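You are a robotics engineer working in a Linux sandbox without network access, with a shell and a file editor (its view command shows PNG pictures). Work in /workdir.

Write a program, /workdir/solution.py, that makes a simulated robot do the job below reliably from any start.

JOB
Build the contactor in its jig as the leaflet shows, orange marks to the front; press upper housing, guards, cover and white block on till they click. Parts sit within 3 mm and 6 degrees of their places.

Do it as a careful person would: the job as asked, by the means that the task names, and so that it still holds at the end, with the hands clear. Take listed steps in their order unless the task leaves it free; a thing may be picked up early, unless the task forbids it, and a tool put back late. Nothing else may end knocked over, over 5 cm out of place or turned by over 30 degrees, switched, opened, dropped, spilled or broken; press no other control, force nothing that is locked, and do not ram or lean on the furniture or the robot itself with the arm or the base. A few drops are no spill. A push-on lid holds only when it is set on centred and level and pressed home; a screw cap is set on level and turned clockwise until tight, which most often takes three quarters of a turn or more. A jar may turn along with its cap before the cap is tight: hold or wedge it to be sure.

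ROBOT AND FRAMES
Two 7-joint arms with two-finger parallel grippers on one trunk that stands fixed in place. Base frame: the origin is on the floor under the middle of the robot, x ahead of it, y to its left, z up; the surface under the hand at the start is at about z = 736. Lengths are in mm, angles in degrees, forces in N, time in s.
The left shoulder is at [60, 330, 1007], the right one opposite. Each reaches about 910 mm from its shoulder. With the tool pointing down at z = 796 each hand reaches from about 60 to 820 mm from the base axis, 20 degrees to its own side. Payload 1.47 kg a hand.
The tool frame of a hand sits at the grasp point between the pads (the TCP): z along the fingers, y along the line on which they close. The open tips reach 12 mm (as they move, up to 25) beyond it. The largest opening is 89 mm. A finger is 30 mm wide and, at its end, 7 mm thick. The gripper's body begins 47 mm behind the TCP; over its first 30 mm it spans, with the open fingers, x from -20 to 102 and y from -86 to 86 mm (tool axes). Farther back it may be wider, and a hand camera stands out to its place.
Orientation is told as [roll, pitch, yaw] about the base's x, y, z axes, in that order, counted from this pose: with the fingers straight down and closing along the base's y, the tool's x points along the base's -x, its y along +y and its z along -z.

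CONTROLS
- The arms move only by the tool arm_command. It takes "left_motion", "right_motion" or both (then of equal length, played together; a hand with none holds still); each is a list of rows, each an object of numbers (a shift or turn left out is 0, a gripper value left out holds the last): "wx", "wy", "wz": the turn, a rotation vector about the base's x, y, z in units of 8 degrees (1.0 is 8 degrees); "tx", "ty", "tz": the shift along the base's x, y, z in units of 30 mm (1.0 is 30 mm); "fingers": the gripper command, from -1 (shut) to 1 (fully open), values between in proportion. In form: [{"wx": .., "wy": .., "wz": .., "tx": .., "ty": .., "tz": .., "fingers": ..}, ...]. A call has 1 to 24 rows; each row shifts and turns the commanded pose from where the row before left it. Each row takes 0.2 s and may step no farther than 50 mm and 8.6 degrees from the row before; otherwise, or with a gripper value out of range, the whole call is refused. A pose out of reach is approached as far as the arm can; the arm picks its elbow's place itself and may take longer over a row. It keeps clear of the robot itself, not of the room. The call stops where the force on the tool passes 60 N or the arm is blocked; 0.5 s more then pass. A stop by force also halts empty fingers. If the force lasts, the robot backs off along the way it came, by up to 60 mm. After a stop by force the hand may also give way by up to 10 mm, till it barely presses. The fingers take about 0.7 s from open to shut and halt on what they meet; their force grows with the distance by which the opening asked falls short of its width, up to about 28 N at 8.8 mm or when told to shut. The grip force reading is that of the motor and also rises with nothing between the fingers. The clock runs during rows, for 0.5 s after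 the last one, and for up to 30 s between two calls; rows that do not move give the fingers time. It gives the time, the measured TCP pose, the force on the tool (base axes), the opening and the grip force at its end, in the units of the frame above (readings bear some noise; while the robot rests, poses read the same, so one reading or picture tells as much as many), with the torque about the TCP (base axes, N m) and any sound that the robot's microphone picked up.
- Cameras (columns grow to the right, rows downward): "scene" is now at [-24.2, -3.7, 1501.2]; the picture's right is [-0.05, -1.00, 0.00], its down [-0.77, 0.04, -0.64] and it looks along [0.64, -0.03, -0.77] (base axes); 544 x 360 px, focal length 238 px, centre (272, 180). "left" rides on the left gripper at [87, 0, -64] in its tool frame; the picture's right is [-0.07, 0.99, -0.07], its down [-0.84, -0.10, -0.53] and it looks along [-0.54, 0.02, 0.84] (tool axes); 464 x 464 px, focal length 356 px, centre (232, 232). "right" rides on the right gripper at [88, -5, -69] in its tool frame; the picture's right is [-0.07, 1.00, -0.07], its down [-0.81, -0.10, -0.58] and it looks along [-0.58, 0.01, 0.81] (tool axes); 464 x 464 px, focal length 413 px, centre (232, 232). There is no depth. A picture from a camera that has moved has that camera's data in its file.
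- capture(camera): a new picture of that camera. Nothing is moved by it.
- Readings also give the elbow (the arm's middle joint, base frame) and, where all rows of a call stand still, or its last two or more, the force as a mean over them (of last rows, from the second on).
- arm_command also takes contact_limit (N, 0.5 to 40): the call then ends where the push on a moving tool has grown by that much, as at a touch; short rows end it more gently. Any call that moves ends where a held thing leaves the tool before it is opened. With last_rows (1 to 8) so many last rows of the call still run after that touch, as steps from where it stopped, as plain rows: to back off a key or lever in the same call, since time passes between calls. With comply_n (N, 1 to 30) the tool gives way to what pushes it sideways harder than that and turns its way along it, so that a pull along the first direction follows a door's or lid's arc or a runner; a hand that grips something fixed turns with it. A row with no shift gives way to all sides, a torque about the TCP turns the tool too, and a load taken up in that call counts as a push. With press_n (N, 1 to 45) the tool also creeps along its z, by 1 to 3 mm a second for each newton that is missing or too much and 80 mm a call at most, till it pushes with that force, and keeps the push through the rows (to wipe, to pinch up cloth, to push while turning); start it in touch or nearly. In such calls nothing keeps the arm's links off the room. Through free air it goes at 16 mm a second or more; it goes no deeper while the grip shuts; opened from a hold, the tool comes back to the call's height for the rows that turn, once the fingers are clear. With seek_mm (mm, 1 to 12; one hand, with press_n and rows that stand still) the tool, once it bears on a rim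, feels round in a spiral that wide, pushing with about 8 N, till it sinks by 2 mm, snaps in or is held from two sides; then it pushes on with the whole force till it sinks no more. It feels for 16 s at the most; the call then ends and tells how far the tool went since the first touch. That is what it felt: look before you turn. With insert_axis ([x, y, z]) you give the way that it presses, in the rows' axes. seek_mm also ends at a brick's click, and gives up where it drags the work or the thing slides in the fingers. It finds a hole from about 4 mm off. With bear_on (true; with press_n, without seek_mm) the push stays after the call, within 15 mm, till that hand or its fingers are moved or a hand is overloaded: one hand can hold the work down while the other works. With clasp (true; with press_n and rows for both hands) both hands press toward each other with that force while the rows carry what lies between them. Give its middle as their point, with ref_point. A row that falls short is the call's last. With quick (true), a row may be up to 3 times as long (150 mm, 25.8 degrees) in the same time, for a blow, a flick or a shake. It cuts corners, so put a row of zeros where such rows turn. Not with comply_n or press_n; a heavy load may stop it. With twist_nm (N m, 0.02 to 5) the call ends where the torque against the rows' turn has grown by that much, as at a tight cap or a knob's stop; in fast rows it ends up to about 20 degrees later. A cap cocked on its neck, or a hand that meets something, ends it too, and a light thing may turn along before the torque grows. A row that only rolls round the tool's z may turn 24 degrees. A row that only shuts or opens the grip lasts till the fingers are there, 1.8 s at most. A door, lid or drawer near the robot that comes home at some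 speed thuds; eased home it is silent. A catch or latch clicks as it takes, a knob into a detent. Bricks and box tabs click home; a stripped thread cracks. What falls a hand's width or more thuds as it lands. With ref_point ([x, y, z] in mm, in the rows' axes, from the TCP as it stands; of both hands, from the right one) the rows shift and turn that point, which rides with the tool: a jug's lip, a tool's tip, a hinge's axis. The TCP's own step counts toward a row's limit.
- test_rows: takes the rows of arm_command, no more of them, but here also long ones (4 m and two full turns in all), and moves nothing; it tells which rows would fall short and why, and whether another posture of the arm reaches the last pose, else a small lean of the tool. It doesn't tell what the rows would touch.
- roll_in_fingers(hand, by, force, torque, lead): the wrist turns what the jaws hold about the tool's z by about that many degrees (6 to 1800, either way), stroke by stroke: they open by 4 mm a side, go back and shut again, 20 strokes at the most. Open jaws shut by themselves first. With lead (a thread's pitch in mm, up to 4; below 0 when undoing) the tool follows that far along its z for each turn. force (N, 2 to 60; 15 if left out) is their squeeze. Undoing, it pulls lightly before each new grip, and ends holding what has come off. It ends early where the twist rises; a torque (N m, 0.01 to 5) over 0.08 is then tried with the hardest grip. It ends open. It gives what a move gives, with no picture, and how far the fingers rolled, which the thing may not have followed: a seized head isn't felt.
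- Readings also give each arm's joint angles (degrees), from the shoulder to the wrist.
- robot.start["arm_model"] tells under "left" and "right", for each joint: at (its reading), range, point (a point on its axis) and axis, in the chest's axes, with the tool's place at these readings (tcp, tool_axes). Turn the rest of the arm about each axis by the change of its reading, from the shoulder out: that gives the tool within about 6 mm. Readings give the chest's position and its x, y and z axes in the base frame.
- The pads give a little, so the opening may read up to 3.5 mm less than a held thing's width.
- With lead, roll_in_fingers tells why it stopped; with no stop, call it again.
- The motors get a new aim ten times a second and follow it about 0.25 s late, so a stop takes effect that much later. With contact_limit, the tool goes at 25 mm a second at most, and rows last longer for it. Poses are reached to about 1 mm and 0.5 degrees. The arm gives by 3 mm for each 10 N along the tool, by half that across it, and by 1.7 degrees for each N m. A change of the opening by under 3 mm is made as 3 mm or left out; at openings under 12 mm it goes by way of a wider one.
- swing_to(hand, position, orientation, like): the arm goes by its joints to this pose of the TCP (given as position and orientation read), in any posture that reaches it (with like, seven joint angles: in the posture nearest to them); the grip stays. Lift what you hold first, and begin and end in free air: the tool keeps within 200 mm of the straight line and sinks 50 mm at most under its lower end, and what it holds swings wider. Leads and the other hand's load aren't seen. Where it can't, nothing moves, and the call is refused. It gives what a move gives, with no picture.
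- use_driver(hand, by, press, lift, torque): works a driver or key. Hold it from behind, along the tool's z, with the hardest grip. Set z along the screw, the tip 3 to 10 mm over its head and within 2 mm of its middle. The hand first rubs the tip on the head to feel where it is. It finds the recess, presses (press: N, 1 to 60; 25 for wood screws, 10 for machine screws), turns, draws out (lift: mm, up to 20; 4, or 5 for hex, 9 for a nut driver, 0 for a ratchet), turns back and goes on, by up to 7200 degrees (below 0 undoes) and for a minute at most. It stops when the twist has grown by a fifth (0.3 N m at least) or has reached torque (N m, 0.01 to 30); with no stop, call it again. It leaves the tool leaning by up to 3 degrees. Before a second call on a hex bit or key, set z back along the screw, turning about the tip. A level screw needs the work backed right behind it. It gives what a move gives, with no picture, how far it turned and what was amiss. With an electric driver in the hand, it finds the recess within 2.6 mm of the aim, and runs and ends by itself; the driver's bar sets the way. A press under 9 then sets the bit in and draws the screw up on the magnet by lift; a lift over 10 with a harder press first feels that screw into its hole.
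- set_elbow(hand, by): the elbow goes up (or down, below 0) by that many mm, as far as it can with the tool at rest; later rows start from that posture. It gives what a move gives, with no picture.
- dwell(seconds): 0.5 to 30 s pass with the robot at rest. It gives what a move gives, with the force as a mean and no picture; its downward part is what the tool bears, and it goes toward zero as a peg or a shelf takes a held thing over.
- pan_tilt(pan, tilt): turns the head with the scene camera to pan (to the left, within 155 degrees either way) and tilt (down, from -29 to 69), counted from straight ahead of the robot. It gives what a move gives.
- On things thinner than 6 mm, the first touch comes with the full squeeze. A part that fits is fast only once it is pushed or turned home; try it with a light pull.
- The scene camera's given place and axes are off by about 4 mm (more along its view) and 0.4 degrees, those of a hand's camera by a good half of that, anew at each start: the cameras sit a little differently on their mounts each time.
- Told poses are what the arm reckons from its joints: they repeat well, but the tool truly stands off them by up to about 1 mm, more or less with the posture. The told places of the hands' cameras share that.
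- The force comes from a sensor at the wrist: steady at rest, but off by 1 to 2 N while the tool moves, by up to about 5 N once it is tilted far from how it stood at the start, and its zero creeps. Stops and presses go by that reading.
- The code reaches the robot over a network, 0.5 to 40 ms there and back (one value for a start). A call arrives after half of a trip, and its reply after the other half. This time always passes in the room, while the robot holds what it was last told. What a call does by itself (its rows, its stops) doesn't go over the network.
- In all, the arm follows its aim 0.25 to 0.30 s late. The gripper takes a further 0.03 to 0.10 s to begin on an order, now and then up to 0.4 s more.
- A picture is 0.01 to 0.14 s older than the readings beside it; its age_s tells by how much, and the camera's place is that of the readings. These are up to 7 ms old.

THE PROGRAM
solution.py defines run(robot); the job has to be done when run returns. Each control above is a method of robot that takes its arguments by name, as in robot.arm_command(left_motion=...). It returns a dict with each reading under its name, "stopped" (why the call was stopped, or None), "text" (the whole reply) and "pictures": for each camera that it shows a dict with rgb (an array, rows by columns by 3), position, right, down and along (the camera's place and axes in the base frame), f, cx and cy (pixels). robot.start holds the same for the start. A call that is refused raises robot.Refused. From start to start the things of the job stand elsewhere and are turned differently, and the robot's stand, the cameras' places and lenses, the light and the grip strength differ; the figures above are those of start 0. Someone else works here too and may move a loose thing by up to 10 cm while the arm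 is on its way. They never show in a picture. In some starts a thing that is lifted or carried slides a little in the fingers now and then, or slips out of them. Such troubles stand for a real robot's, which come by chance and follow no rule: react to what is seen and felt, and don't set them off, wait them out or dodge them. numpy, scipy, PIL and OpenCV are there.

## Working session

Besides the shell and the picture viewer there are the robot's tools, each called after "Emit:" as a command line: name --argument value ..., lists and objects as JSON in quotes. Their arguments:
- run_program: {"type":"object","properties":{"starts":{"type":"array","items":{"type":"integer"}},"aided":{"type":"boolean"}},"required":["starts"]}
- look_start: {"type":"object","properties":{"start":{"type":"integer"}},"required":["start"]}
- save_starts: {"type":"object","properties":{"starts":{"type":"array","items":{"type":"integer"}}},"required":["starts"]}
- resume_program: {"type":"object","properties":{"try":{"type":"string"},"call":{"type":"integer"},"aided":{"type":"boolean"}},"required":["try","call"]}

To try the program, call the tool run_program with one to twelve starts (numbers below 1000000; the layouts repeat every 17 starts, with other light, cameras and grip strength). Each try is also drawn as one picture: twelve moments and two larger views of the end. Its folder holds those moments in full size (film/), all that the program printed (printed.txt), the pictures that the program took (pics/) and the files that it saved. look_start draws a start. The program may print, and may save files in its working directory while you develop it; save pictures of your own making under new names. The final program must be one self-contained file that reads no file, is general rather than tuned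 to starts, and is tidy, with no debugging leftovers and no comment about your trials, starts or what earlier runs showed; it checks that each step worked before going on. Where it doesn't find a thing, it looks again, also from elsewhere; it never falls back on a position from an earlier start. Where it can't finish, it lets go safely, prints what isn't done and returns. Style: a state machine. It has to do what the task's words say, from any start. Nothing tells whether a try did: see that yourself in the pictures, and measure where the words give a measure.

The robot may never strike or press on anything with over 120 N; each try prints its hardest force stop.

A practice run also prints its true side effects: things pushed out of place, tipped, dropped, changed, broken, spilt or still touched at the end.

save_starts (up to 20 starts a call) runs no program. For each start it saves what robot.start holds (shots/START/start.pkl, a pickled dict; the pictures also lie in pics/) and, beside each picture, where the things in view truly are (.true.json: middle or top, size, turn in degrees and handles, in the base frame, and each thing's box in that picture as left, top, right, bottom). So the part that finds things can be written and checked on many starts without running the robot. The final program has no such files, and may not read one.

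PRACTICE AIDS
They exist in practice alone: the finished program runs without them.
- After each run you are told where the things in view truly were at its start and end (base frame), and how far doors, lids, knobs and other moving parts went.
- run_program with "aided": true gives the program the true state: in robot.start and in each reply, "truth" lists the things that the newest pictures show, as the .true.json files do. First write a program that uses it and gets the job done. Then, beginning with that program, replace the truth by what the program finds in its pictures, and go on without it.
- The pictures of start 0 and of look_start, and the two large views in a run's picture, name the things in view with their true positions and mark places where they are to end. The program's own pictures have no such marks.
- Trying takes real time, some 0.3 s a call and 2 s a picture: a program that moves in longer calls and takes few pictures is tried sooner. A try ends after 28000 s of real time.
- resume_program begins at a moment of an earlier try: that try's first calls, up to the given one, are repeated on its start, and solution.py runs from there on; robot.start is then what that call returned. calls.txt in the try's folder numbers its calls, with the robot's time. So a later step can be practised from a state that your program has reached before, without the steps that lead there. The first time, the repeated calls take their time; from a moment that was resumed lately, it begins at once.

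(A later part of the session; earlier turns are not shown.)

Emit:
run_program --starts '[1028,1029,1030,1031,1032,1033,1034,1035,1036,1037,1038,1039]'

```text
start 1028: the program ran to its end; ended at 1199 s after 614 calls; force stops 0; side effects: none; picture: runs/026_start1028/film.png
truly, at the start (base frame, mm): lower housing middle [496.0, -374.0, 755.0], turned -82.0 degrees; laminated core middle [604.0, -347.0, 757.0], turned 41.0 degrees; contactor coil middle [575.0, -307.0, 756.0], turned -10.0 degrees; return spring middle [557.0, -262.0, 766.0], turned -63.0 degrees; return spring middle [546.0, -206.0, 766.0], turned 27.0 degrees; armature middle [458.0, -295.0, 761.0], turned -147.0 degrees; contact bridge middle [631.0, 83.0, 750.0], turned -43.0 degrees; contact bridge middle [648.0, 127.0, 750.0], turned -4.0 degrees; contact bridge middle [652.0, 206.0, 750.0], turned -86.0 degrees; upper housing middle [497.0, 170.0, 769.0], turned -107.0 degrees; terminal guard middle [652.0, 245.0, 754.0], turned -176.0 degrees; terminal guard middle [584.0, 268.0, 754.0], turned -155.0 degrees; arc cover middle [503.0, 283.0, 762.0], turned -124.0 degrees; auxiliary block middle [558.0, 155.0, 755.0], turned -1.0 degrees; top parts tray middle [571.0, 205.0, 744.0], turned 80.0 degrees; magnet parts tray middle [528.0, -321.0, 747.0], turned 107.0 degrees
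truly, at the end (base frame, mm): lower housing middle [615.0, -63.0, 760.0], turned -97.0 degrees; upper housing middle [615.0, -63.0, 791.0], turned -97.0 degrees; terminal guard middle [638.0, -66.0, 822.0], turned 83.0 degrees; terminal guard middle [592.0, -60.0, 822.0], turned 83.0 degrees; arc cover middle [615.0, -63.0, 830.0], turned 83.0 degrees; auxiliary block middle [615.0, -63.0, 856.0], turned 83.0 degrees; magnet parts tray middle [527.0, -321.0, 747.0], turned 108.0 degrees
The core has slid in the fingers.
The armature has slipped out of the fingers.
The armature is no longer where it was.
The armature has slipped out of the fingers.
The armature has slipped out of the fingers.

start 1029: the program ran to its end; ended at 782 s after 424 calls; force stops 0; side effects: none; picture: runs/026_start1029/film.png
truly, at the start (base frame, mm): lower housing middle [622.0, -207.0, 749.0], turned 108.0 degrees; laminated core middle [545.0, -214.0, 751.0], turned 143.0 degrees; contactor coil middle [541.0, -302.0, 750.0], turned -82.0 degrees; return spring middle [581.0, -325.0, 760.0], turned 150.0 degrees; return spring middle [593.0, -373.0, 760.0], turned -157.0 degrees; armature middle [673.0, -352.0, 755.0], turned -87.0 degrees; contact bridge middle [404.0, 305.0, 743.0], turned 134.0 degrees; contact bridge middle [441.0, 280.0, 743.0], turned -43.0 degrees; contact bridge middle [424.0, 245.0, 743.0], turned 43.0 degrees; upper housing middle [545.0, 325.0, 762.0], turned -64.0 degrees; terminal guard middle [451.0, 183.0, 748.0], turned -37.0 degrees; terminal guard middle [520.0, 194.0, 748.0], turned -71.0 degrees; arc cover middle [585.0, 217.0, 755.0], turned -88.0 degrees; auxiliary block middle [491.0, 282.0, 748.0], turned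 18.0 degrees; magnet parts tray middle [609.0, -286.0, 740.0], turned -73.0 degrees; top parts tray middle [512.0, 249.0, 738.0], turned -79.0 degrees
truly, at the end (base frame, mm): lower housing middle [603.0, -46.0, 754.0], turned -88.0 degrees; upper housing middle [603.0, -46.0, 784.0], turned -88.0 degrees; terminal guard middle [626.0, -45.0, 816.0], turned 92.0 degrees; terminal guard middle [580.0, -47.0, 816.0], turned -88.0 degrees; arc cover middle [603.0, -46.0, 823.0], turned 92.0 degrees; auxiliary block middle [603.0, -46.0, 849.0], turned -88.0 degrees

start 1030: the program ran to its end; ended at 832 s after 379 calls; force stops 0; side effects: none; picture: runs/026_start1030/film.png
truly, at the start (base frame, mm): lower housing middle [666.0, 368.0, 751.0], turned -69.0 degrees; laminated core middle [545.0, 371.0, 754.0], turned -74.0 degrees; contactor coil middle [578.0, 288.0, 753.0], turned 38.0 degrees; return spring middle [596.0, 254.0, 763.0], turned 58.0 degrees; return spring middle [566.0, 222.0, 763.0], turned -1.0 degrees; armature middle [715.0, 245.0, 758.0], turned -35.0 degrees; contact bridge middle [558.0, -122.0, 746.0], turned 167.0 degrees; contact bridge middle [570.0, -171.0, 746.0], turned 53.0 degrees; contact bridge middle [555.0, -223.0, 746.0], turned 27.0 degrees; upper housing middle [714.0, -165.0, 766.0], turned -92.0 degrees; terminal guard middle [587.0, -300.0, 751.0], turned -123.0 degrees; terminal guard middle [633.0, -296.0, 751.0], turned 91.0 degrees; arc cover middle [699.0, -304.0, 758.0], turned -39.0 degrees; auxiliary block middle [641.0, -183.0, 751.0], turned 48.0 degrees; magnet parts tray middle [633.0, 311.0, 743.0], turned -75.0 degrees; top parts tray middle [649.0, -236.0, 741.0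], turned -89.0 degrees
truly, at the end (base frame, mm): lower housing middle [610.0, 51.0, 757.0], turned -81.0 degrees; laminated core middle [610.0, 50.0, 764.0], turned -80.0 degrees; contactor coil middle [611.0, 50.0, 772.0], turned -80.0 degrees; return spring middle [604.0, 86.0, 772.0], turned -83.0 degrees; return spring middle [541.0, 207.0, 748.0], turned 143.0 degrees; armature middle [715.0, 245.0, 758.0], turned -35.0 degrees; contact bridge middle [558.0, -122.0, 746.0], turned 167.0 degrees; contact bridge middle [570.0, -171.0, 746.0], turned 53.0 degrees; contact bridge middle [555.0, -223.0, 746.0], turned 27.0 degrees; upper housing middle [714.0, -165.0, 766.0], turned -92.0 degrees; terminal guard middle [587.0, -300.0, 751.0], turned -123.0 degrees; terminal guard middle [633.0, -296.0, 751.0], turned 91.0 degrees; arc cover middle [699.0, -304.0, 758.0], turned -39.0 degrees; auxiliary block middle [641.0, -183.0, 751.0], turned 48.0 degrees
The lower housing is no longer where it was.
The lower housing has slipped out of the fingers.
The lower housing has slid in the fingers.
The lower housing has slid in the fingers.
The spring has slipped out of the fingers.
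The job cannot go on: the spring is nowhere to be seen
Not built in: spring, armature, upper housing, contact bridge, contact bridge, contact bridge, guard, guard, cover, white block

start 1031: the program ran to its end; ended at 906 s after 481 calls; force stops 0; side effects: none; picture: runs/026_start1031/film.png
truly, at the start (base frame, mm): lower housing middle [599.0, -277.0, 761.0], turned -81.0 degrees; laminated core middle [704.0, -320.0, 764.0], turned 126.0 degrees; contactor coil middle [681.0, -247.0, 763.0], turned 98.0 degrees; return spring middle [674.0, -158.0, 772.0], turned -116.0 degrees; armature middle [563.0, -195.0, 768.0], turned -135.0 degrees; contact bridge middle [689.0, 231.0, 756.0], turned -54.0 degrees; contact bridge middle [648.0, 297.0, 756.0], turned -4.0 degrees; contact bridge middle [657.0, 351.0, 756.0], turned -170.0 degrees; upper housing middle [540.0, 253.0, 775.0], turned -79.0 degrees; terminal guard middle [589.0, 413.0, 761.0], turned -65.0 degrees; terminal guard middle [573.0, 377.0, 761.0], turned -51.0 degrees; arc cover middle [493.0, 348.0, 767.0], turned -49.0 degrees; auxiliary block middle [605.0, 284.0, 761.0], turned -116.0 degrees; top parts tray middle [582.0, 315.0, 751.0], turned 115.0 degrees
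truly, at the end (base frame, mm): lower housing middle [643.0, 35.0, 767.0], turned -79.0 degrees; upper housing middle [643.0, 35.0, 796.0], turned -79.0 degrees; terminal guard middle [665.0, 39.0, 826.0], turned -79.0 degrees; terminal guard middle [621.0, 30.0, 826.0], turned -79.0 degrees; arc cover middle [643.0, 35.0, 833.0], turned -79.0 degrees; auxiliary block middle [643.0, 35.0, 858.0], turned -79.0 degrees; top parts tray middle [582.0, 315.0, 751.0], turned 115.0 degrees
The contact bridge has slipped out of the fingers.
The white block has slipped out of the fingers.

start 1032: the program ran to its end; ended at 882 s after 467 calls; force stops 0; side effects: none; picture: runs/026_start1032/film.png
truly, at the start (base frame, mm): lower housing middle [575.0, -296.0, 765.0], turned -103.0 degrees; laminated core middle [683.0, -357.0, 768.0], turned -179.0 degrees; contactor coil middle [677.0, -264.0, 767.0], turned -99.0 degrees; return spring middle [701.0, -213.0, 776.0], turned 146.0 degrees; return spring middle [694.0, -191.0, 776.0], turned 153.0 degrees; armature middle [596.0, -192.0, 772.0], turned 35.0 degrees; contact bridge middle [677.0, 275.0, 760.0], turned -16.0 degrees; contact bridge middle [670.0, 312.0, 760.0], turned 148.0 degrees; upper housing middle [546.0, 236.0, 779.0], turned -78.0 degrees; terminal guard middle [645.0, 373.0, 764.0], turned -36.0 degrees; terminal guard middle [607.0, 360.0, 764.0], turned -19.0 degrees; arc cover middle [517.0, 367.0, 771.0], turned -66.0 degrees; auxiliary block middle [602.0, 269.0, 765.0], turned -83.0 degrees; magnet parts tray middle [644.0, -249.0, 757.0], turned 74.0 degrees
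truly, at the end (base frame, mm): lower housing middle [590.0, 21.0, 771.0], turned -85.0 degrees; upper housing middle [590.0, 21.0, 802.0], turned -85.0 degrees; terminal guard middle [567.0, 19.0, 833.0], turned -85.0 degrees; terminal guard middle [613.0, 23.0, 833.0], turned 95.0 degrees; arc cover middle [590.0, 21.0, 841.0], turned -85.0 degrees; auxiliary block middle [590.0, 21.0, 867.0], turned -85.0 degrees; top parts tray middle [592.0, 303.0, 754.0], turned 102.0 degrees
The contact bridge is no longer where it was.
The guard has slid in the fingers.
The cover has slipped out of the fingers.

start 1033: the program ran to its end; ended at 827 s after 479 calls; force stops 0; side effects: none; picture: runs/026_start1033/film.png
truly, at the start (base frame, mm): lower housing middle [608.0, -267.0, 757.0], turned 68.0 degrees; laminated core middle [689.0, -323.0, 760.0], turned 154.0 degrees; contactor coil middle [698.0, -276.0, 759.0], turned -44.0 degrees; return spring middle [740.0, -222.0, 768.0], turned -138.0 degrees; return spring middle [753.0, -164.0, 768.0], turned 67.0 degrees; armature middle [626.0, -188.0, 764.0], turned 150.0 degrees; upper housing middle [546.0, 168.0, 772.0], turned -53.0 degrees; terminal guard middle [641.0, 320.0, 757.0], turned 40.0 degrees; terminal guard middle [579.0, 300.0, 757.0], turned -85.0 degrees; arc cover middle [510.0, 279.0, 764.0], turned -54.0 degrees; auxiliary block middle [612.0, 214.0, 757.0], turned 137.0 degrees; magnet parts tray middle [669.0, -246.0, 749.0], turned 70.0 degrees
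truly, at the end (base frame, mm): lower housing middle [676.0, 26.0, 763.0], turned -80.0 degrees; upper housing middle [676.0, 26.0, 793.0], turned -80.0 degrees; terminal guard middle [654.0, 22.0, 824.0], turned 100.0 degrees; terminal guard middle [699.0, 30.0, 824.0], turned -80.0 degrees; arc cover middle [676.0, 26.0, 831.0], turned -80.0 degrees; auxiliary block middle [676.0, 26.0, 857.0], turned 100.0 degrees

start 1034: the program ran to its end; ended at 740 s after 390 calls; force stops 0; side effects: none; picture: runs/026_start1034/film.png
truly, at the start (base frame, mm): lower housing middle [639.0, 360.0, 748.0], turned -101.0 degrees; laminated core middle [509.0, 353.0, 751.0], turned -147.0 degrees; contactor coil middle [554.0, 316.0, 750.0], turned 158.0 degrees; return spring middle [539.0, 281.0, 759.0], turned 34.0 degrees; return spring middle [551.0, 204.0, 759.0], turned -126.0 degrees; armature middle [662.0, 236.0, 755.0], turned 3.0 degrees; contact bridge middle [529.0, -157.0, 743.0], turned -53.0 degrees; contact bridge middle [538.0, -192.0, 743.0], turned 21.0 degrees; contact bridge middle [535.0, -233.0, 743.0], turned 80.0 degrees; upper housing middle [660.0, -219.0, 763.0], turned 74.0 degrees; terminal guard middle [505.0, -320.0, 748.0], turned -115.0 degrees; terminal guard middle [556.0, -318.0, 748.0], turned 101.0 degrees; arc cover middle [613.0, -327.0, 755.0], turned -116.0 degrees; auxiliary block middle [583.0, -197.0, 748.0], turned -39.0 degrees; magnet parts tray middle [595.0, 305.0, 740.0], turned -76.0 degrees; top parts tray middle [572.0, -267.0, 738.0], turned -110.0 degrees
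truly, at the end (base frame, mm): lower housing middle [632.0, 0.0, 754.0], turned -86.0 degrees; laminated core middle [632.0, 0.0, 760.0], turned -85.0 degrees; contactor coil middle [632.0, 0.0, 769.0], turned -86.0 degrees; return spring middle [635.0, -35.0, 769.0], turned 67.0 degrees; return spring middle [629.0, 35.0, 769.0], turned 3.0 degrees; armature middle [632.0, 0.0, 797.0], turned 94.0 degrees; contact bridge middle [634.0, -22.0, 812.0], turned 94.0 degrees; upper housing middle [632.0, 0.0, 784.0], turned -86.0 degrees; terminal guard middle [609.0, -1.0, 815.0], turned -86.0 degrees; arc cover middle [632.0, 0.0, 822.0], turned 94.0 degrees; auxiliary block middle [632.0, 0.0, 848.0], turned 94.0 degrees

start 1035: the program ran to its end; ended at 889 s after 445 calls; force stops 0; side effects: none; picture: runs/026_start1035/film.png
truly, at the start (base frame, mm): lower housing middle [579.0, -292.0, 763.0], turned 131.0 degrees; laminated core middle [487.0, -310.0, 765.0], turned 53.0 degrees; contactor coil middle [522.0, -357.0, 764.0], turned -86.0 degrees; return spring middle [541.0, -427.0, 774.0], turned -157.0 degrees; return spring middle [570.0, -445.0, 774.0], turned 102.0 degrees; armature middle [644.0, -375.0, 769.0], turned -151.0 degrees; contact bridge middle [652.0, 296.0, 757.0], turned -38.0 degrees; contact bridge middle [613.0, 273.0, 757.0], turned -175.0 degrees; contact bridge middle [579.0, 261.0, 757.0], turned -124.0 degrees; upper housing middle [678.0, 166.0, 777.0], turned -156.0 degrees; terminal guard middle [526.0, 214.0, 762.0], turned 165.0 degrees; terminal guard middle [531.0, 154.0, 762.0], turned 31.0 degrees; arc cover middle [570.0, 116.0, 769.0], turned 41.0 degrees; auxiliary block middle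 [629.0, 210.0, 762.0], turned 12.0 degrees; top parts tray middle [600.0, 183.0, 752.0], turned -150.0 degrees; magnet parts tray middle [564.0, -358.0, 755.0], turned -61.0 degrees
truly, at the end (base frame, mm): lower housing middle [621.0, -102.0, 769.0], turned -100.0 degrees; upper housing middle [621.0, -102.0, 799.0], turned -100.0 degrees; terminal guard middle [598.0, -98.0, 830.0], turned -100.0 degrees; terminal guard middle [644.0, -106.0, 830.0], turned 80.0 degrees; arc cover middle [621.0, -102.0, 837.0], turned 80.0 degrees; auxiliary block middle [621.0, -102.0, 863.0], turned -100.0 degrees; magnet parts tray middle [564.0, -358.0, 755.0], turned -61.0 degrees
The armature has slid in the fingers.
The contact bridge has slipped out of the fingers.

start 1036: the program ran to its end; ended at 748 s after 392 calls; force stops 0; side effects: none; picture: runs/026_start1036/film.png
truly, at the start (base frame, mm): lower housing middle [562.0, -234.0, 759.0], turned 105.0 degrees; laminated core middle [487.0, -162.0, 761.0], turned 146.0 degrees; contactor coil middle [454.0, -254.0, 760.0], turned 105.0 degrees; return spring middle [417.0, -267.0, 770.0], turned -58.0 degrees; return spring middle [419.0, -350.0, 770.0], turned -157.0 degrees; armature middle [524.0, -340.0, 765.0], turned -58.0 degrees; contact bridge middle [543.0, 418.0, 753.0], turned 162.0 degrees; contact bridge middle [531.0, 369.0, 753.0], turned -58.0 degrees; contact bridge middle [501.0, 338.0, 753.0], turned -126.0 degrees; upper housing middle [652.0, 326.0, 773.0], turned 48.0 degrees; terminal guard middle [462.0, 271.0, 758.0], turned -120.0 degrees; terminal guard middle [533.0, 269.0, 758.0], turned 77.0 degrees; arc cover middle [589.0, 222.0, 765.0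], turned -90.0 degrees; auxiliary block middle [575.0, 351.0, 758.0], turned -168.0 degrees; magnet parts tray middle [506.0, -265.0, 750.0], turned -106.0 degrees; top parts tray middle [579.0, 298.0, 747.0], turned -118.0 degrees
truly, at the end (base frame, mm): lower housing middle [551.0, -25.0, 765.0], turned -93.0 degrees; upper housing middle [551.0, -25.0, 796.0], turned -93.0 degrees; terminal guard middle [575.0, -26.0, 829.0], turned -93.0 degrees; terminal guard middle [527.0, -23.0, 829.0], turned 87.0 degrees; arc cover middle [551.0, -25.0, 836.0], turned 87.0 degrees; auxiliary block middle [551.0, -25.0, 863.0], turned -93.0 degrees; top parts tray middle [579.0, 298.0, 747.0], turned -118.0 degrees

start 1037: the program ran to its end; ended at 867 s after 457 calls; force stops 0; side effects: none; picture: runs/026_start1037/film.png
truly, at the start (base frame, mm): lower housing middle [660.0, 318.0, 752.0], turned 77.0 degrees; laminated core middle [559.0, 378.0, 754.0], turned 132.0 degrees; contactor coil middle [574.0, 312.0, 753.0], turned -26.0 degrees; return spring middle [531.0, 275.0, 763.0], turned -123.0 degrees; return spring middle [545.0, 233.0, 763.0], turned -85.0 degrees; armature middle [675.0, 203.0, 758.0], turned -68.0 degrees; contact bridge middle [523.0, -205.0, 746.0], turned 86.0 degrees; contact bridge middle [541.0, -247.0, 746.0], turned 39.0 degrees; contact bridge middle [559.0, -300.0, 746.0], turned -117.0 degrees; upper housing middle [667.0, -189.0, 766.0], turned 109.0 degrees; terminal guard middle [604.0, -370.0, 750.0], turned 153.0 degrees; terminal guard middle [644.0, -321.0, 750.0], turned -2.0 degrees; arc cover middle [700.0, -285.0, 758.0], turned 161.0 degrees; auxiliary block middle [572.0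, -223.0, 751.0], turned 123.0 degrees; top parts tray middle [631.0, -259.0, 740.0], turned -63.0 degrees; magnet parts tray middle [615.0, 286.0, 743.0], turned -101.0 degrees
truly, at the end (base frame, mm): lower housing middle [637.0, 12.0, 757.0], turned -81.0 degrees; laminated core middle [638.0, 12.0, 764.0], turned 99.0 degrees; contactor coil middle [638.0, 12.0, 773.0], turned -81.0 degrees; return spring middle [643.0, -24.0, 773.0], turned -163.0 degrees; return spring middle [632.0, 47.0, 773.0], turned 167.0 degrees; armature middle [637.0, 12.0, 801.0], turned -81.0 degrees; upper housing middle [637.0, 12.0, 788.0], turned -81.0 degrees; terminal guard middle [614.0, 8.0, 820.0], turned -81.0 degrees; arc cover middle [637.0, 12.0, 827.0], turned -81.0 degrees; auxiliary block middle [637.0, 12.0, 854.0], turned -80.0 degrees
The spring has slipped out of the fingers.

start 1038: the program ran to its end; ended at 1001 s after 514 calls; force stops 0; side effects: none; picture: runs/026_start1038/film.png
truly, at the start (base frame, mm): lower housing middle [635.0, 379.0, 752.0], turned 96.0 degrees; laminated core middle [523.0, 442.0, 755.0], turned 0.0 degrees; contactor coil middle [534.0, 383.0, 754.0], turned 175.0 degrees; return spring middle [502.0, 318.0, 764.0], turned -106.0 degrees; return spring middle [518.0, 262.0, 764.0], turned 46.0 degrees; armature middle [630.0, 296.0, 759.0], turned 21.0 degrees; contact bridge middle [526.0, -61.0, 746.0], turned 156.0 degrees; contact bridge middle [555.0, -81.0, 746.0], turned -60.0 degrees; contact bridge middle [555.0, -122.0, 746.0], turned 23.0 degrees; upper housing middle [686.0, -38.0, 767.0], turned 111.0 degrees; terminal guard middle [607.0, -214.0, 751.0], turned 53.0 degrees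; terminal guard middle [655.0, -183.0, 751.0], turned -112.0 degrees; arc cover middle [715.0, -155.0, 759.0], turned 101.0 degrees; auxiliary block middle [604.0, -99.0, 752.0], turned -25.0 degrees; top parts tray middle [639.0, -124.0, 741.0], turned -72.0 degrees; magnet parts tray middle [579.0, 350.0, 744.0], turned -97.0 degrees
truly, at the end (base frame, mm): lower housing middle [624.0, 113.0, 758.0], turned -85.0 degrees; upper housing middle [624.0, 113.0, 790.0], turned -85.0 degrees; terminal guard middle [648.0, 115.0, 822.0], turned 96.0 degrees; terminal guard middle [600.0, 111.0, 822.0], turned -85.0 degrees; arc cover middle [624.0, 113.0, 830.0], turned 96.0 degrees; auxiliary block middle [624.0, 113.0, 857.0], turned -85.0 degrees; magnet parts tray middle [579.0, 350.0, 744.0], turned -97.0 degrees
The contact bridge has slipped out of the fingers.

start 1039: the program ran to its end; ended at 856 s after 437 calls; force stops 0; side effects: none; picture: runs/026_start1039/film.png
truly, at the start (base frame, mm): lower housing middle [653.0, -327.0, 756.0], turned -95.0 degrees; laminated core middle [504.0, -342.0, 759.0], turned 62.0 degrees; contactor coil middle [540.0, -365.0, 758.0], turned 164.0 degrees; return spring middle [524.0, -462.0, 767.0], turned -36.0 degrees; return spring middle [561.0, -466.0, 767.0], turned -83.0 degrees; armature middle [674.0, -441.0, 763.0], turned 99.0 degrees; contact bridge middle [506.0, 203.0, 751.0], turned -57.0 degrees; contact bridge middle [496.0, 148.0, 751.0], turned -96.0 degrees; contact bridge middle [496.0, 111.0, 751.0], turned 86.0 degrees; upper housing middle [636.0, 148.0, 770.0], turned 109.0 degrees; terminal guard middle [516.0, 12.0, 755.0], turned 31.0 degrees; terminal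 guard middle [572.0, 39.0, 755.0], turned 89.0 degrees; arc cover middle [639.0, 17.0, 763.0], turned -90.0 degrees; auxiliary block middle [567.0, 128.0, 756.0], turned -163.0 degrees; top parts tray middle [583.0, 95.0, 745.0], turned -90.0 degrees; magnet parts tray middle [592.0, -396.0, 748.0], turned -85.0 degrees
truly, at the end (base frame, mm): lower housing middle [621.0, -162.0, 762.0], turned -94.0 degrees; upper housing middle [621.0, -162.0, 793.0], turned -94.0 degrees; terminal guard middle [645.0, -163.0, 824.0], turned -94.0 degrees; terminal guard middle [598.0, -160.0, 824.0], turned 86.0 degrees; arc cover middle [621.0, -162.0, 831.0], turned 86.0 degrees; auxiliary block middle [621.0, -162.0, 858.0], turned 86.0 degrees; magnet parts tray middle [592.0, -396.0, 748.0], turned -85.0 degrees
The upper housing is no longer where it was.
```

```bash
cd /workdir && cmp solution.py dev/final_026.py && echo same && ls runs | tail -14 && ls runs/026_start1030 && cat runs/026_start1030/printed.txt && ls runs/026_start1030/pics | wc -l && ls runs/026_start1030/pics | grep png | tail -70 | tr '\n' ' ' && cat dev/pics.py
```

```text
same
025_start1026
025_start1027
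026_start1028
026_start1029
026_start1030
026_start1031
026_start1032
026_start1033
026_start1034
026_start1035
026_start1036
026_start1037
026_start1038
026_start1039
calls.txt
film
film.png
pics
printed.txt
solution.py
The lower housing is no longer where it was.
The lower housing has slipped out of the fingers.
The lower housing has slid in the fingers.
The lower housing has slid in the fingers.
The spring has slipped out of the fingers.
The job cannot go on: the spring is nowhere to be seen
Not built in: spring, armature, upper housing, contact bridge, contact bridge, contact bridge, guard, guard, cover, white block
316
271_left.png 273_left.png 276_left.png 278_left.png 280_left.png 282_left.png 284_left.png 286_left.png 288_left.png 291_left.png 293_left.png 295_left.png 297_left.png 299_left.png 301_left.png 303_left.png 308_right.png 310_right.png 312_right.png 316_left.png 319_left.png 321_left.png 323_left.png 325_left.png 327_left.png 329_left.png 331_left.png 333_left.png 336_left.png 338_left.png 340_left.png 342_left.png 344_left.png 346_left.png 348_left.png 350_left.png 352_left.png 355_left.png 357_left.png 359_left.png 361_left.png 363_left.png 365_left.png 367_left.png 369_left.png 371_left.png 373_left.png 376_left.png 378_left.png 380_left.png 382_left.png 384_left.png 386_left.png 388_left.png 390_left.png 392_left.png 395_left.png 397_left.png 399_left.png 401_left.png 403_left.png 405_left.png 407_left.png 409_left.png 411_left.png 413_left.png 416_left.png 418_left.png 420_left.png 422_left.png # contact sheet of a run's pictures: pics.py RUN first last step size cols
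import sys,glob,cv2,numpy as np,os
r=sys.argv[1]; a,b,st,S,C=map(int,sys.argv[2:7])
F=sorted(glob.glob('/workdir/runs/'+r+'/pics/*.png')); print(len(F)); ims=[]
for i,f in list(enumerate(F))[a:b:st]:
    im=cv2.resize(cv2.imread(f),(S,S),interpolation=cv2.INTER_AREA); cv2.putText(im,'%d %s'%(i,os.path.basename(f)[:5]),(2,12),0,.4,(0,255,255),1); ims.append(im)
ims+=[ims[0]*0]*(-len(ims)%C)
cv2.imwrite('/workdir/view/a.png',np.vstack([np.hstack(ims[i:i+C]) for i in range(0,len(ims),C)]))
```

```bash
cd /workdir && wc -l src/*.py && cat src/c_vision.py
```

```text
  205 src/a_geometry.py
  151 src/b_parts.py
  449 src/c_vision.py
  209 src/d_arm.py
  182 src/e_plan.py
  665 src/f_job.py
 1861 total


# ---------------------------------------------------------------- seeing

class Body:
    """A shape at a pose: in the base frame, or in the tool's frame if it rides with the hand."""

    def __init__(self, shape, where, scale=1.0, riding=False):
        self.shape, self.pose, self.scale, self.riding = shape, where, scale, riding

    def copy(self, where=None):
        return Body(self.shape, self.pose if where is None else where, self.scale, self.riding)

    def point(self, nominal):
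        return apply(self.pose, np.asarray(nominal) * self.scale)

    @property
    def middle(self):
        return self.point(self.shape.middle)

    @property
    def corners(self):
        return self.point(self.shape.ends.reshape(-1, 3))

    def distance(self, points):
        """How near the nearest of some points comes, if that is under 10 mm."""
        points = apply(inverse(self.pose), points) / self.scale
        near = ((points > self.shape.low - 10) & (points < self.shape.high + 10)).all(1)
        return min(10, self.shape.distance(points[near]).min()) if near.any() else 10


class Relief:
    """The edges of a picture."""

    def __init__(self, picture):
        self.picture, self.fields = picture, {}

    def nearest(self, pixels, normals, blur):
        """How far along each normal there is an edge, and how surely."""
        span = np.ceil(2.5 * blur + 1)
        steps = np.arange(-span, span + 0.1, 0.5)
        profile = 0
        for aside in (-1.5, 0, 1.5):
            line = (pixels + aside * normals[:, ::-1] * (-1, 1))[:, None] + steps[:, None] * normals[:, None]
            profile += cv2.remap(self.picture, line.astype(np.float32), None, cv2.INTER_CUBIC,
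                                 borderMode=cv2.BORDER_REPLICATE) / 3
        slope = np.sqrt(((profile[:, 2:] - profile[:, :-2]) ** 2).mean(2))
        before, here, after = slope[:, :-2], slope[:, 1:-1], slope[:, 2:]
        peak = (here > before) & (here >= after)
        offsets = steps[2:-2] + peak * 0.25 * (before - after) / np.minimum(before - 2 * here + after, -1e-6)
        pull = peak * here ** 2 / (here ** 2 + 16) * np.exp(-0.5 * (offsets / blur) ** 2)
        return (pull * offsets).sum(1) / (pull.sum(1) + 1e-9), pull.sum(1)

    def field(self, blur):
        """For each pixel a complex number: the edge strength round it, at twice the angle of the edge's normal."""
        blur = 1.25 ** round(np.log(blur) / np.log(1.25))
        if blur not in self.fields:
            down, right = np.gradient(self.picture, axis=(0, 1))
            squared = ((right + 1j * down) ** 2).mean(2)
            squared /= abs(squared) + (2 + self.picture.mean(2) / 40) ** 2
            real, imaginary = (cv2.GaussianBlur(part, (0, 0), blur) for part in (squared.real, squared.imag))
            self.fields[blur] = (real + 1j * imaginary) * np.float32(np.hypot(1, blur / 2))
        return self.fields[blur]


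def tones_of(rgb):
    red, green, blue = np.moveaxis(np.log(rgb + 4), -1, 0)
    return np.stack([red - green, blue - green, (red + green + blue) / 3], -1)


class View:
    """A picture and the camera that took it."""

    def __init__(self, picture, arm=None):
        axes = np.column_stack([picture['right'], picture['down'], picture['along']])
        position = np.subtract(picture['position'], arm.offset if arm else 0)
        self.told = pose(position, Rotation.from_matrix(axes).as_matrix())
        self.focal = picture['f']
        self.centre = np.array([picture['cx'], picture['cy']]) - 0.5
        self.rgb = cv2.GaussianBlur(picture['rgb'].astype(np.float32), (0, 0), 0.7)
        self.arm = arm
        self.tool = self.told @ inverse(arm.mount) if arm else None
        self.fingers = arm.fingers() if arm else []
        self.slack = np.zeros(3)
        self.reliefs, self.likenesses = {}, {}

    @property
    def camera(self):
        return pose(self.slack) @ self.told @ self.arm.lens if self.arm else self.told

    @cached_property
    def cast(self):
        """The colour cast, judged by the brightest things that are not overexposed."""
        pixels = self.rgb[self.rgb.max(2) < 248]
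        return np.median(tones_of(pixels[pixels.min(1) >= np.percentile(pixels.min(1), 96)]), 0)[:2]

    @cached_property
    def tones(self):
        cast = self.arm.cast if self.arm and self.arm.cast is not None else self.cast
        tones = tones_of(self.rgb) - np.float32([*cast, np.log(self.rgb.mean() + 4)])
        overexposed = (self.rgb.max(2) > 249) & (self.rgb.min(2) > 215)
        tones[overexposed, :2] = 0
        return tones

    @cached_property
    def roughness(self):
        """From 0 to 1, how much the picture varies in all directions round each pixel, as on the turns of a spring."""
        down, right = np.gradient(self.tones[..., 2])
        squared = (right + 1j * down) ** 2
        layers = abs(squared), squared.real, squared.imag
        total, real, imaginary = (cv2.GaussianBlur(layer, (0, 0), 2) for layer in layers)
        return np.clip((total - np.hypot(real, imaginary)) / 0.042 ** 2, 0, 1)

    def likeness(self, colour):
        if colour not in self.likenesses:
            excess = (self.tones - np.clip(self.tones, *np.float32(COLOURS[colour]))) / np.float32([0.05, 0.05, 0.2])
            self.likenesses[colour] = np.exp(-(excess ** 2).sum(2)) * (self.roughness if colour == 'wire' else 1)
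        return self.likenesses[colour]

    def relief(self, shape):
        """Edges to compare the shape with. For a spring, the gaps between its turns are filled in."""
        ribbed = shape.colour == 'wire'
        if ribbed not in self.reliefs:
            disc = cv2.getStructuringElement(cv2.MORPH_ELLIPSE, (5, 5))
            layers = [cv2.morphologyEx(self.rgb[..., :2], way, disc) for way in (cv2.MORPH_OPEN, cv2.MORPH_CLOSE)]
            self.reliefs[ribbed] = Relief(cv2.GaussianBlur(np.dstack(layers), (0, 0), 0.7) if ribbed else self.rgb)
        return self.reliefs[ribbed]

    def frame_of(self, body):
        """The body's pose in the camera's frame."""
        return inverse(self.arm.mount @ self.arm.lens if body.riding else self.camera) @ body.pose

    def pixels(self, points):
        """Where points of the camera's frame show."""
        return points[..., :2] / np.maximum(points[..., 2:], 1) * self.focal + self.centre

    def cells(self, points, shifts=(0, 0, 0)):
        """The same, at each of the shifts, as indices into the flattened picture; its border stands for all outside."""
        x, y, z = map(np.add.outer, np.float32(shifts).T, np.float32(points).T)
        gain = np.float32(self.focal) / np.maximum(z, 1)
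        column, row = (np.clip(aside * gain + (centre + 0.5), 0, 2 * centre).astype(np.int32)
                       for aside, centre in zip((x, y), self.centre.tolist()))
        return (row * self.rgb.shape[1] + column).astype(np.intp)

    def open_pixels(self, known, beneath=()):
        """A mask without the fingers, the known bodies, and the edges of the bodies beneath."""
        mask, lines = np.zeros((2, *self.rgb.shape[:2]), np.float32)
        mask[2:-2, 2:-2] = 1
        for body in [*known, *self.fingers]:
            corners = apply(self.frame_of(body), body.shape.ends.reshape(-1, 3) * body.scale)
            cv2.fillConvexPoly(mask, cv2.convexHull(self.pixels(corners).clip(-9000, 9000).round().astype(np.int32)), 0)
        for body in beneath:
            index = self.edges_of(body, beneath)[0]
            for along in np.linspace(-2.5, 2.5, 7):
                points = body.shape.points[index] + along * body.shape.tangents[index]
                lines.flat[self.cells(apply(self.frame_of(body), points * body.scale))] = 1
        return mask * (1 - cv2.dilate(lines, np.ones((5, 5))))

    def shows(self, points, hiding, but=None):
        """Which points of the camera's frame lie in the picture with nothing in front of them."""
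        shown = (abs(self.pixels(points) - self.centre) < self.centre - 4).all(1)
        rays = unit(points)
        for body in [*hiding, *self.fingers]:
            frame = self.frame_of(body)
            middle = apply(frame, body.shape.middle * body.scale)
            near = np.flatnonzero(shown & (length(np.cross(rays, middle)) < body.shape.radius))
            if body is not but and len(near):
                back = inverse(frame)
                depth = body.shape.cast(back[:3, 3] / body.scale, apply(back, points[near]) / body.scale, faces=False)
                shown[near] = depth * body.scale > length(points[near]) - 1
        return shown

    def project(self, body, index):
        """Some edge samples of the body: their places in the camera's frame, and their normals in the picture."""
        frame = self.frame_of(body)
        points = apply(frame, body.shape.points[index] * body.scale)
        along = self.pixels(points + 0.1 * body.shape.tangents[index] @ frame[:3, :3].T) - self.pixels(points)
        return points, unit(along)[:, ::-1] * (-1, 1)

    def eye_of(self, body):
        return inverse(self.frame_of(body))[:3, 3] / body.scale

    def edges_of(self, body, hiding):
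        index, weight = body.shape.visible_edges(self.eye_of(body))
        shown = self.shows(self.project(body, index)[0], hiding, body)
        if body.shape is FINGER:
            shown &= (weight == 1) & (body.shape.points[index, 2] < 20) & (body.shape.points[index, 1] < 7.1)
        return index[shown], weight[shown]

    def colours_of(self, body, hiding, count=36):
        """For sight lines that meet the body: the colour due there, and how well the picture has it."""
        points, colours = body.shape.visible_faces(self.eye_of(body), count)
        points = apply(self.frame_of(body), points * body.scale)
        shown = self.shows(points, hiding, body)
        cells = self.cells(points[shown])
        return colours[shown], np.array([self.likeness(c).flat[cell] for c, cell in zip(colours[shown], cells)])


def compare(views, body, hiding):
    """The shares of the body's edges and of its colours that the pictures bear out, and how much edge is due."""
    edges, colours = np.array([0, 5.0]), np.array([0, 20.0])
    for view in views:
        index, weight = view.edges_of(body, hiding)
        points, normals = view.project(body, index)
        response = view.relief(body.shape).field(0.8).flat[view.cells(points)] * (normals @ (1, -1j)) ** 2
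        edges += weight @ np.clip(2 * response.real, -1, 1), weight.sum()
        likeness = view.colours_of(body, hiding)[1]
        colours += likeness.sum(), len(likeness)
    return edges[0] / edges[1], colours[0] / colours[1], edges[1]


def agreement(views, body, hiding=()):
    """How well the pictures bear out the body, from 0 to 1."""
    edges, colours, _ = compare(views, body, hiding)
    return edges * colours


def evidence(views, body, hiding=()):
    """To choose among poses with one outline: each edge that shows counts for a pose, each missing one against."""
    edges, colours, amount = compare(views, body, hiding)
    return (edges - 0.4) * colours * amount


def scores(views, masks, body, shifts):
    """A rough agreement for the body at each of many shifts in the base frame."""
    shape = body.shape
    some = np.linspace(0, len(shape.points) - 1, min(len(shape.points), 300)).astype(int)
    edges, colours = np.zeros((2, 2, len(shifts)))
    for view, mask in zip(views, masks):
        moves = shifts @ view.camera[:3, :3]
        index, weight = shape.visible_edges(view.eye_of(body), some)
        points, normals = view.project(body, index)
        field = view.relief(shape).field(max(0.6, 0.55 * shape.grain * view.focal / length(view.eye_of(body))))
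        cells = view.cells(points, moves)
        shown = mask.take(cells)
        edges += ((field.take(cells) * shown) @ (weight * (normals @ (1, -1j)) ** 2)).real, (shown + 0.3) @ weight
        points, due = shape.visible_faces(view.eye_of(body), 10)
        cells = view.cells(apply(view.frame_of(body), points * body.scale), moves)
        for colour in set(due):
            shown = mask.take(cells[:, due == colour])
            colours += (view.likeness(colour).take(cells[:, due == colour]) * shown).sum(1), (shown + 0.3).sum(1)
    return edges[0] / edges[1] * colours[0] / colours[1]


def search(views, masks, body, attitudes, places, count):
    """The likeliest poses of a body: each is one of the attitudes at one of the places."""
    middles, size = places + body.copy(attitudes[0]).middle, body.shape.radius
    coloured = edged = 0
    for view, mask in zip(views, masks):
        cells = view.cells(apply(inverse(view.camera), middles))
        width = int(size * view.focal / length(middles.mean(0) - view.camera[:3, 3])) * 2 + 1
        coloured += cv2.blur(view.likeness(body.shape.colour) * mask, (9, 9)).take(cells)
        is_edge = abs(view.relief(body.shape).field(0.8)) > 0.4
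        edged += cv2.blur(is_edge * mask, (width, width)).take(cells) * width > 1.5
    corner, places = places.min(0), places[(coloured > 0.08 * len(views)) & (edged > len(views) / 2)]
    tiles = (places - corner) // (2 * max(55, size)) @ (1, 100, 0)
    results = []
    for tile, attitude in product(np.unique(tiles), attitudes):
        spots = places[tiles == tile]
        values = scores(views, masks, body.copy(pose(spots.mean(0)) @ attitude), spots - spots.mean(0))
        results.append((values.max(), body.copy(pose(spots[values.argmax()]) @ attitude)))
    best = []
    for _, candidate in sorted(results, key=first, reverse=True):
        if len(best) < count and all(gap(candidate, other) > 5 * body.shape.grain for other in best):
            best.append(candidate)
    return best


def gap(body, other):
    """How far the same shape's corners are apart in two poses."""
    return length(body.corners - other.corners).max()


def moved_by(step):
    return pose(step[:3], turn(step[3:]))


def fit(views, loose, hiding=(), blur=4.0, calibrate=False, scale_play=0.0):
    """Moves bodies until their edges lie on those of the pictures.

    loose lists (body, frame, play): the body may shift along and turn about the frame's axes by about play (mm,
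    degrees). With calibrate, the hand camera's seat on its bracket is refined too, with the fingers as a gauge.
    """
    bodies = [body for body, _, _ in loose]
    hiding = [*bodies, *(body for body in hiding if body not in bodies)]
    first_slack = 6 * len(loose)
    play = np.concatenate([*(play for _, _, play in loose), [0.25 * (len(views) > 1)] * 3 * len(views),
                           np.multiply((2.5, 2.5, 3.5, 0.4, 0.4, 0.4), calibrate), [scale_play]])
    stiffness = 1 / np.maximum(play, 1e-6) ** 2
    state = np.concatenate([np.zeros(first_slack), *(view.slack for view in views), np.zeros(7)])
    before = [body.copy() for body in bodies]
    lens = views[0].arm.lens if calibrate else None
    blurs = [*np.geomspace(blur, 0.8, 4 + int(4 * np.log(blur / 0.8))), 0.8, 0.8]
    for count, blur in enumerate(blurs):
        if count in (0, len(blurs) // 2):
            sights = [(i, k, body, *view.edges_of(body, hiding)) for i, view in enumerate(views)
                      for k, body in enumerate(bodies + view.fingers * calibrate)]
        matrix, vector = np.diag(stiffness), -stiffness * state
        for i, k, body, index, weight in sights:
            if not len(index):
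                continue
            view, frame = views[i], views[i].frame_of(body)
            points, normals = view.project(body, index)
            pixels = view.pixels(points)
            offset, sureness = view.relief(body.shape).nearest(pixels, normals, blur if k < len(loose) else blur ** 1.8)
            gain = np.column_stack([normals * view.focal, -(normals * (pixels - view.centre)).sum(1)]) / points[:, 2:]
            rows = np.zeros((len(index), len(state)))
            if k < len(loose):
                pivot = frame @ inverse(body.pose) @ loose[k][1]
                lever = points - apply(pivot, state[6 * k:6 * k + 3])
                rows[:, 6 * k:6 * k + 3] = gain @ pivot[:3, :3]
                rows[:, 6 * k + 3:6 * k + 6] = np.radians(np.cross(lever, gain)) @ pivot[:3, :3]
                rows[:, -1] = (gain * (points - frame[:3, 3])).sum(1) / body.scale
            rows[:, first_slack + 3 * i:first_slack + 3 * i + 3] = -gain @ view.camera[:3, :3] * (not body.riding)
            rows[:, -7:-1] = -np.hstack([gain, np.radians(np.cross(points, gain))])
            trust = weight * sureness / (sureness + 0.3) / (8 * blur ** 2)
            matrix += rows.T @ (rows * trust[:, None])
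            vector += rows.T @ (trust * offset)
        state += np.linalg.solve(matrix, vector)
        for k, (body, frame, _) in enumerate(loose):
            body.pose = frame @ moved_by(state[6 * k:6 * k + 6]) @ inverse(frame) @ before[k].pose
            body.scale = before[k].scale + state[-1]
        for i, view in enumerate(views):
            view.slack = state[first_slack + 3 * i:first_slack + 3 * i + 3].copy()
        if calibrate:
            views[0].arm.lens = lens @ moved_by(state[-7:-1])
    for view in views:
        view.slack = np.zeros(3)


def best_fit(views, bodies, play, hiding=(), blur=4.0, enough=1.0):
    """Fits guesses at one body in turn until one agrees well enough. Returns the best agreement and its body."""
    best = -np.inf, -1, None
    for body in map(Body.copy, bodies):
        fit(views, [(body, pose(body.middle), play)], hiding, blur)
        edges, colours, amount = compare(views, body, hiding)
        best = max(best, (edges * colours * amount ** 0.5, edges * colours, body), key=first)
        if best[1] > enough:
            break
    return best[1:]


def locate(views, body, attitudes, places, known=(), beneath=(), rise=1.5, tilt=0, count=4):
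    """Searches for a body. Returns its agreement and the body as it lies."""
    guesses = search(views, [view.open_pixels(known, beneath) for view in views], body, attitudes, places, count)
    guesses = [guess for guess in guesses if all(other.distance(guess.middle[None]) > 0 for other in known)]
    blur = max(1.5, 0.07 * body.shape.radius * views[0].focal / length(places.mean(0) - views[0].camera[:3, 3]))
    return best_fit(views, guesses, (10, 10, rise, tilt, tilt, 15), [*known, *beneath], blur)


def grid(shape, around, reach, height=0):
    """Places round a point, closely enough spaced to search for the shape; more widely if they fill a height."""
    spacing = shape.grain * (1.6 if height else 1)
    lines = [np.arange(-(span // spacing), span // spacing + 1) * spacing for span in (reach, reach, height)]
    return np.stack(np.meshgrid(*lines), -1).reshape(-1, 3) + around


def jostled(body, shift=3.5, angle=8):
    """The body as it is, then a little shifted and turned in all ways."""
    steps = [np.zeros(6), *(np.eye(6) * np.repeat([shift, angle], 3)), *(-np.eye(6) * np.repeat([shift, angle], 3))]
    frame = pose(body.middle, body.pose[:3, :3])
    return [body.copy(frame @ moved_by(step) @ inverse(frame) @ body.pose) for step in steps]


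def flipped(body):
    """The body as it is, and turned about its middle in the ways that leave its outline much the same."""
    _, depth, height = body.shape.high - body.shape.low
    rolls, middle = range(0, 360, 90 if 0.75 < height / depth < 1.3 else 180), body.shape.middle * body.scale
    return [body.copy(body.pose @ swing(middle, X * roll) @ swing(middle, Z * yaw))
            for roll in rolls for yaw in range(0, PARTS[body.shape].period, 180)]


def unrolled(body):
    """Of a spring's like poses, the one with its y level and its z not downward. Other bodies stay as they are."""
    if body.shape is not SPRING:
        return body
    axis = body.pose[:3, 2] * np.copysign(1, body.pose[2, 2])
    across = unit(np.cross(Z, axis) + 1e-6 * Y)
    axes = np.column_stack([np.cross(across, axis), across, axis])
    return body.copy(pose(body.middle - axis * SPRING.middle[2] * body.scale, axes))


def spun(attitude=np.eye(4), period=180, step=7.5):
    """An attitude at all turns about the vertical."""
    return [upright(0, 0, 0, yaw) @ attitude for yaw in np.arange(0, period, step)]


def resting(body, tipping):
    """The attitude of the body tipped by a rotation vector, with its middle over the origin and its foot at zero."""
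    tipped = body.copy(pose(rotation=turn(tipping)))
    return pose((*-tipped.middle[:2], -tipped.corners[:, 2].min())) @ tipped.pose


def tumbled(body, step=18):
    """Attitudes of the body at all turns in space, with its middle at the origin."""
    rolls = np.arange(0, 180, step) if PARTS[body.shape].period > 90 else [0]
    return [pose(rotation=turn(Z * yaw) @ turn(X * tilt) @ turn(Z * roll)) @ pose(-body.shape.middle * body.scale)
            for tilt in range(0, 181, step) for roll in rolls
            for yaw in np.linspace(0, 360, int(360 * np.sin(np.radians(tilt)) / step) + 1, endpoint=False)]


def exposure(views, body, hiding):
    """The share of the body that the pictures should show."""
    return np.mean([len(view.colours_of(body, hiding, 12)[0]) / len(body.shape.visible_faces(view.eye_of(body), 12)[0])
                    for view in views])


def face_forward(views, body, hiding=()):
    """Turns the body by half a turn if its orange mark shows on the other side. Returns how clear that is."""
    sides = []
    for where in (body.pose, body.pose @ HALF_TURN):
        marks = np.concatenate([likeness[due == 'orange'] for due, likeness in
                                (view.colours_of(body.copy(where), hiding, 80) for view in views)])
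        sides.append(((marks - 0.3).sum() / (len(marks) + 30), where))
    body.pose = max(sides, key=first)[1]
    return abs(sides[0][0] - sides[1][0])


def sight_jig(view, jig, reach):
    """Searches one picture for the jig near its supposed pose. Returns its agreement and the jig as seen."""
    places = grid(JIG, jig.pose[:3, 3], reach)
    return locate([view], jig, [pose(rotation=jig.pose[:3, :3])], places, rise=20, count=2)


def gauge(views, jig):
    """Refines the jig's pose and size, and the seat of the camera, from pictures taken all round the jig."""
    for _ in range(2):
        for view in views:
            seen = sight_jig(view, jig, 30)[1]
            view.slack = (jig.pose - (seen or jig).pose)[:3, 3]
        for blur in (4.5, 1.5):
            fit(views, [(jig, jig.pose, (20, 20, 20, 0, 0, 10))], blur=blur, calibrate=True, scale_play=0.04)
        face_forward(views, jig)


def measure_tray(views, tray, parts):
    """Gives the tray the place and size at which the pictures have its four rims."""
    masks, shifts, rims = [view.open_pixels(parts) for view in views], np.arange(-30, 30), []
    bar = Shape(block(tray.shape.colour, (3, 150), -FLOOR, RIM, (-1.5, 0)))
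    for yaw, span in zip((0, 90, 180, 270), [*tray.shape.high[:2] * tray.scale] * 2):
        rim = Body(bar, tray.pose @ upright(0, 0, 0, yaw) @ pose(X * span), tray.scale)
        rough = shifts[scores(views, masks, rim, np.outer(shifts, rim.pose[:3, 0])).argmax()]
        rims.append(span + max(rough + np.arange(-2, 4, 0.5),
                               key=lambda shift: compare(views, rim.copy(rim.pose @ pose(X * shift)), parts)[0]))
    ahead, behind = np.reshape(rims, (2, 2))
    tray.pose = tray.pose @ pose((*(ahead - behind) / 2, 0))
    tray.shape = tray.shape.stretched((*(ahead + behind) / 2 / tray.scale / tray.shape.high[:2], 1))
    fit(views, [(tray, tray.pose, (1, 1, 0, 0, 0, 2))], parts, blur=2)
    tray.pose = max(tray.pose, tray.pose @ HALF_TURN, key=lambda where: evidence(views, tray.copy(where), parts))
```

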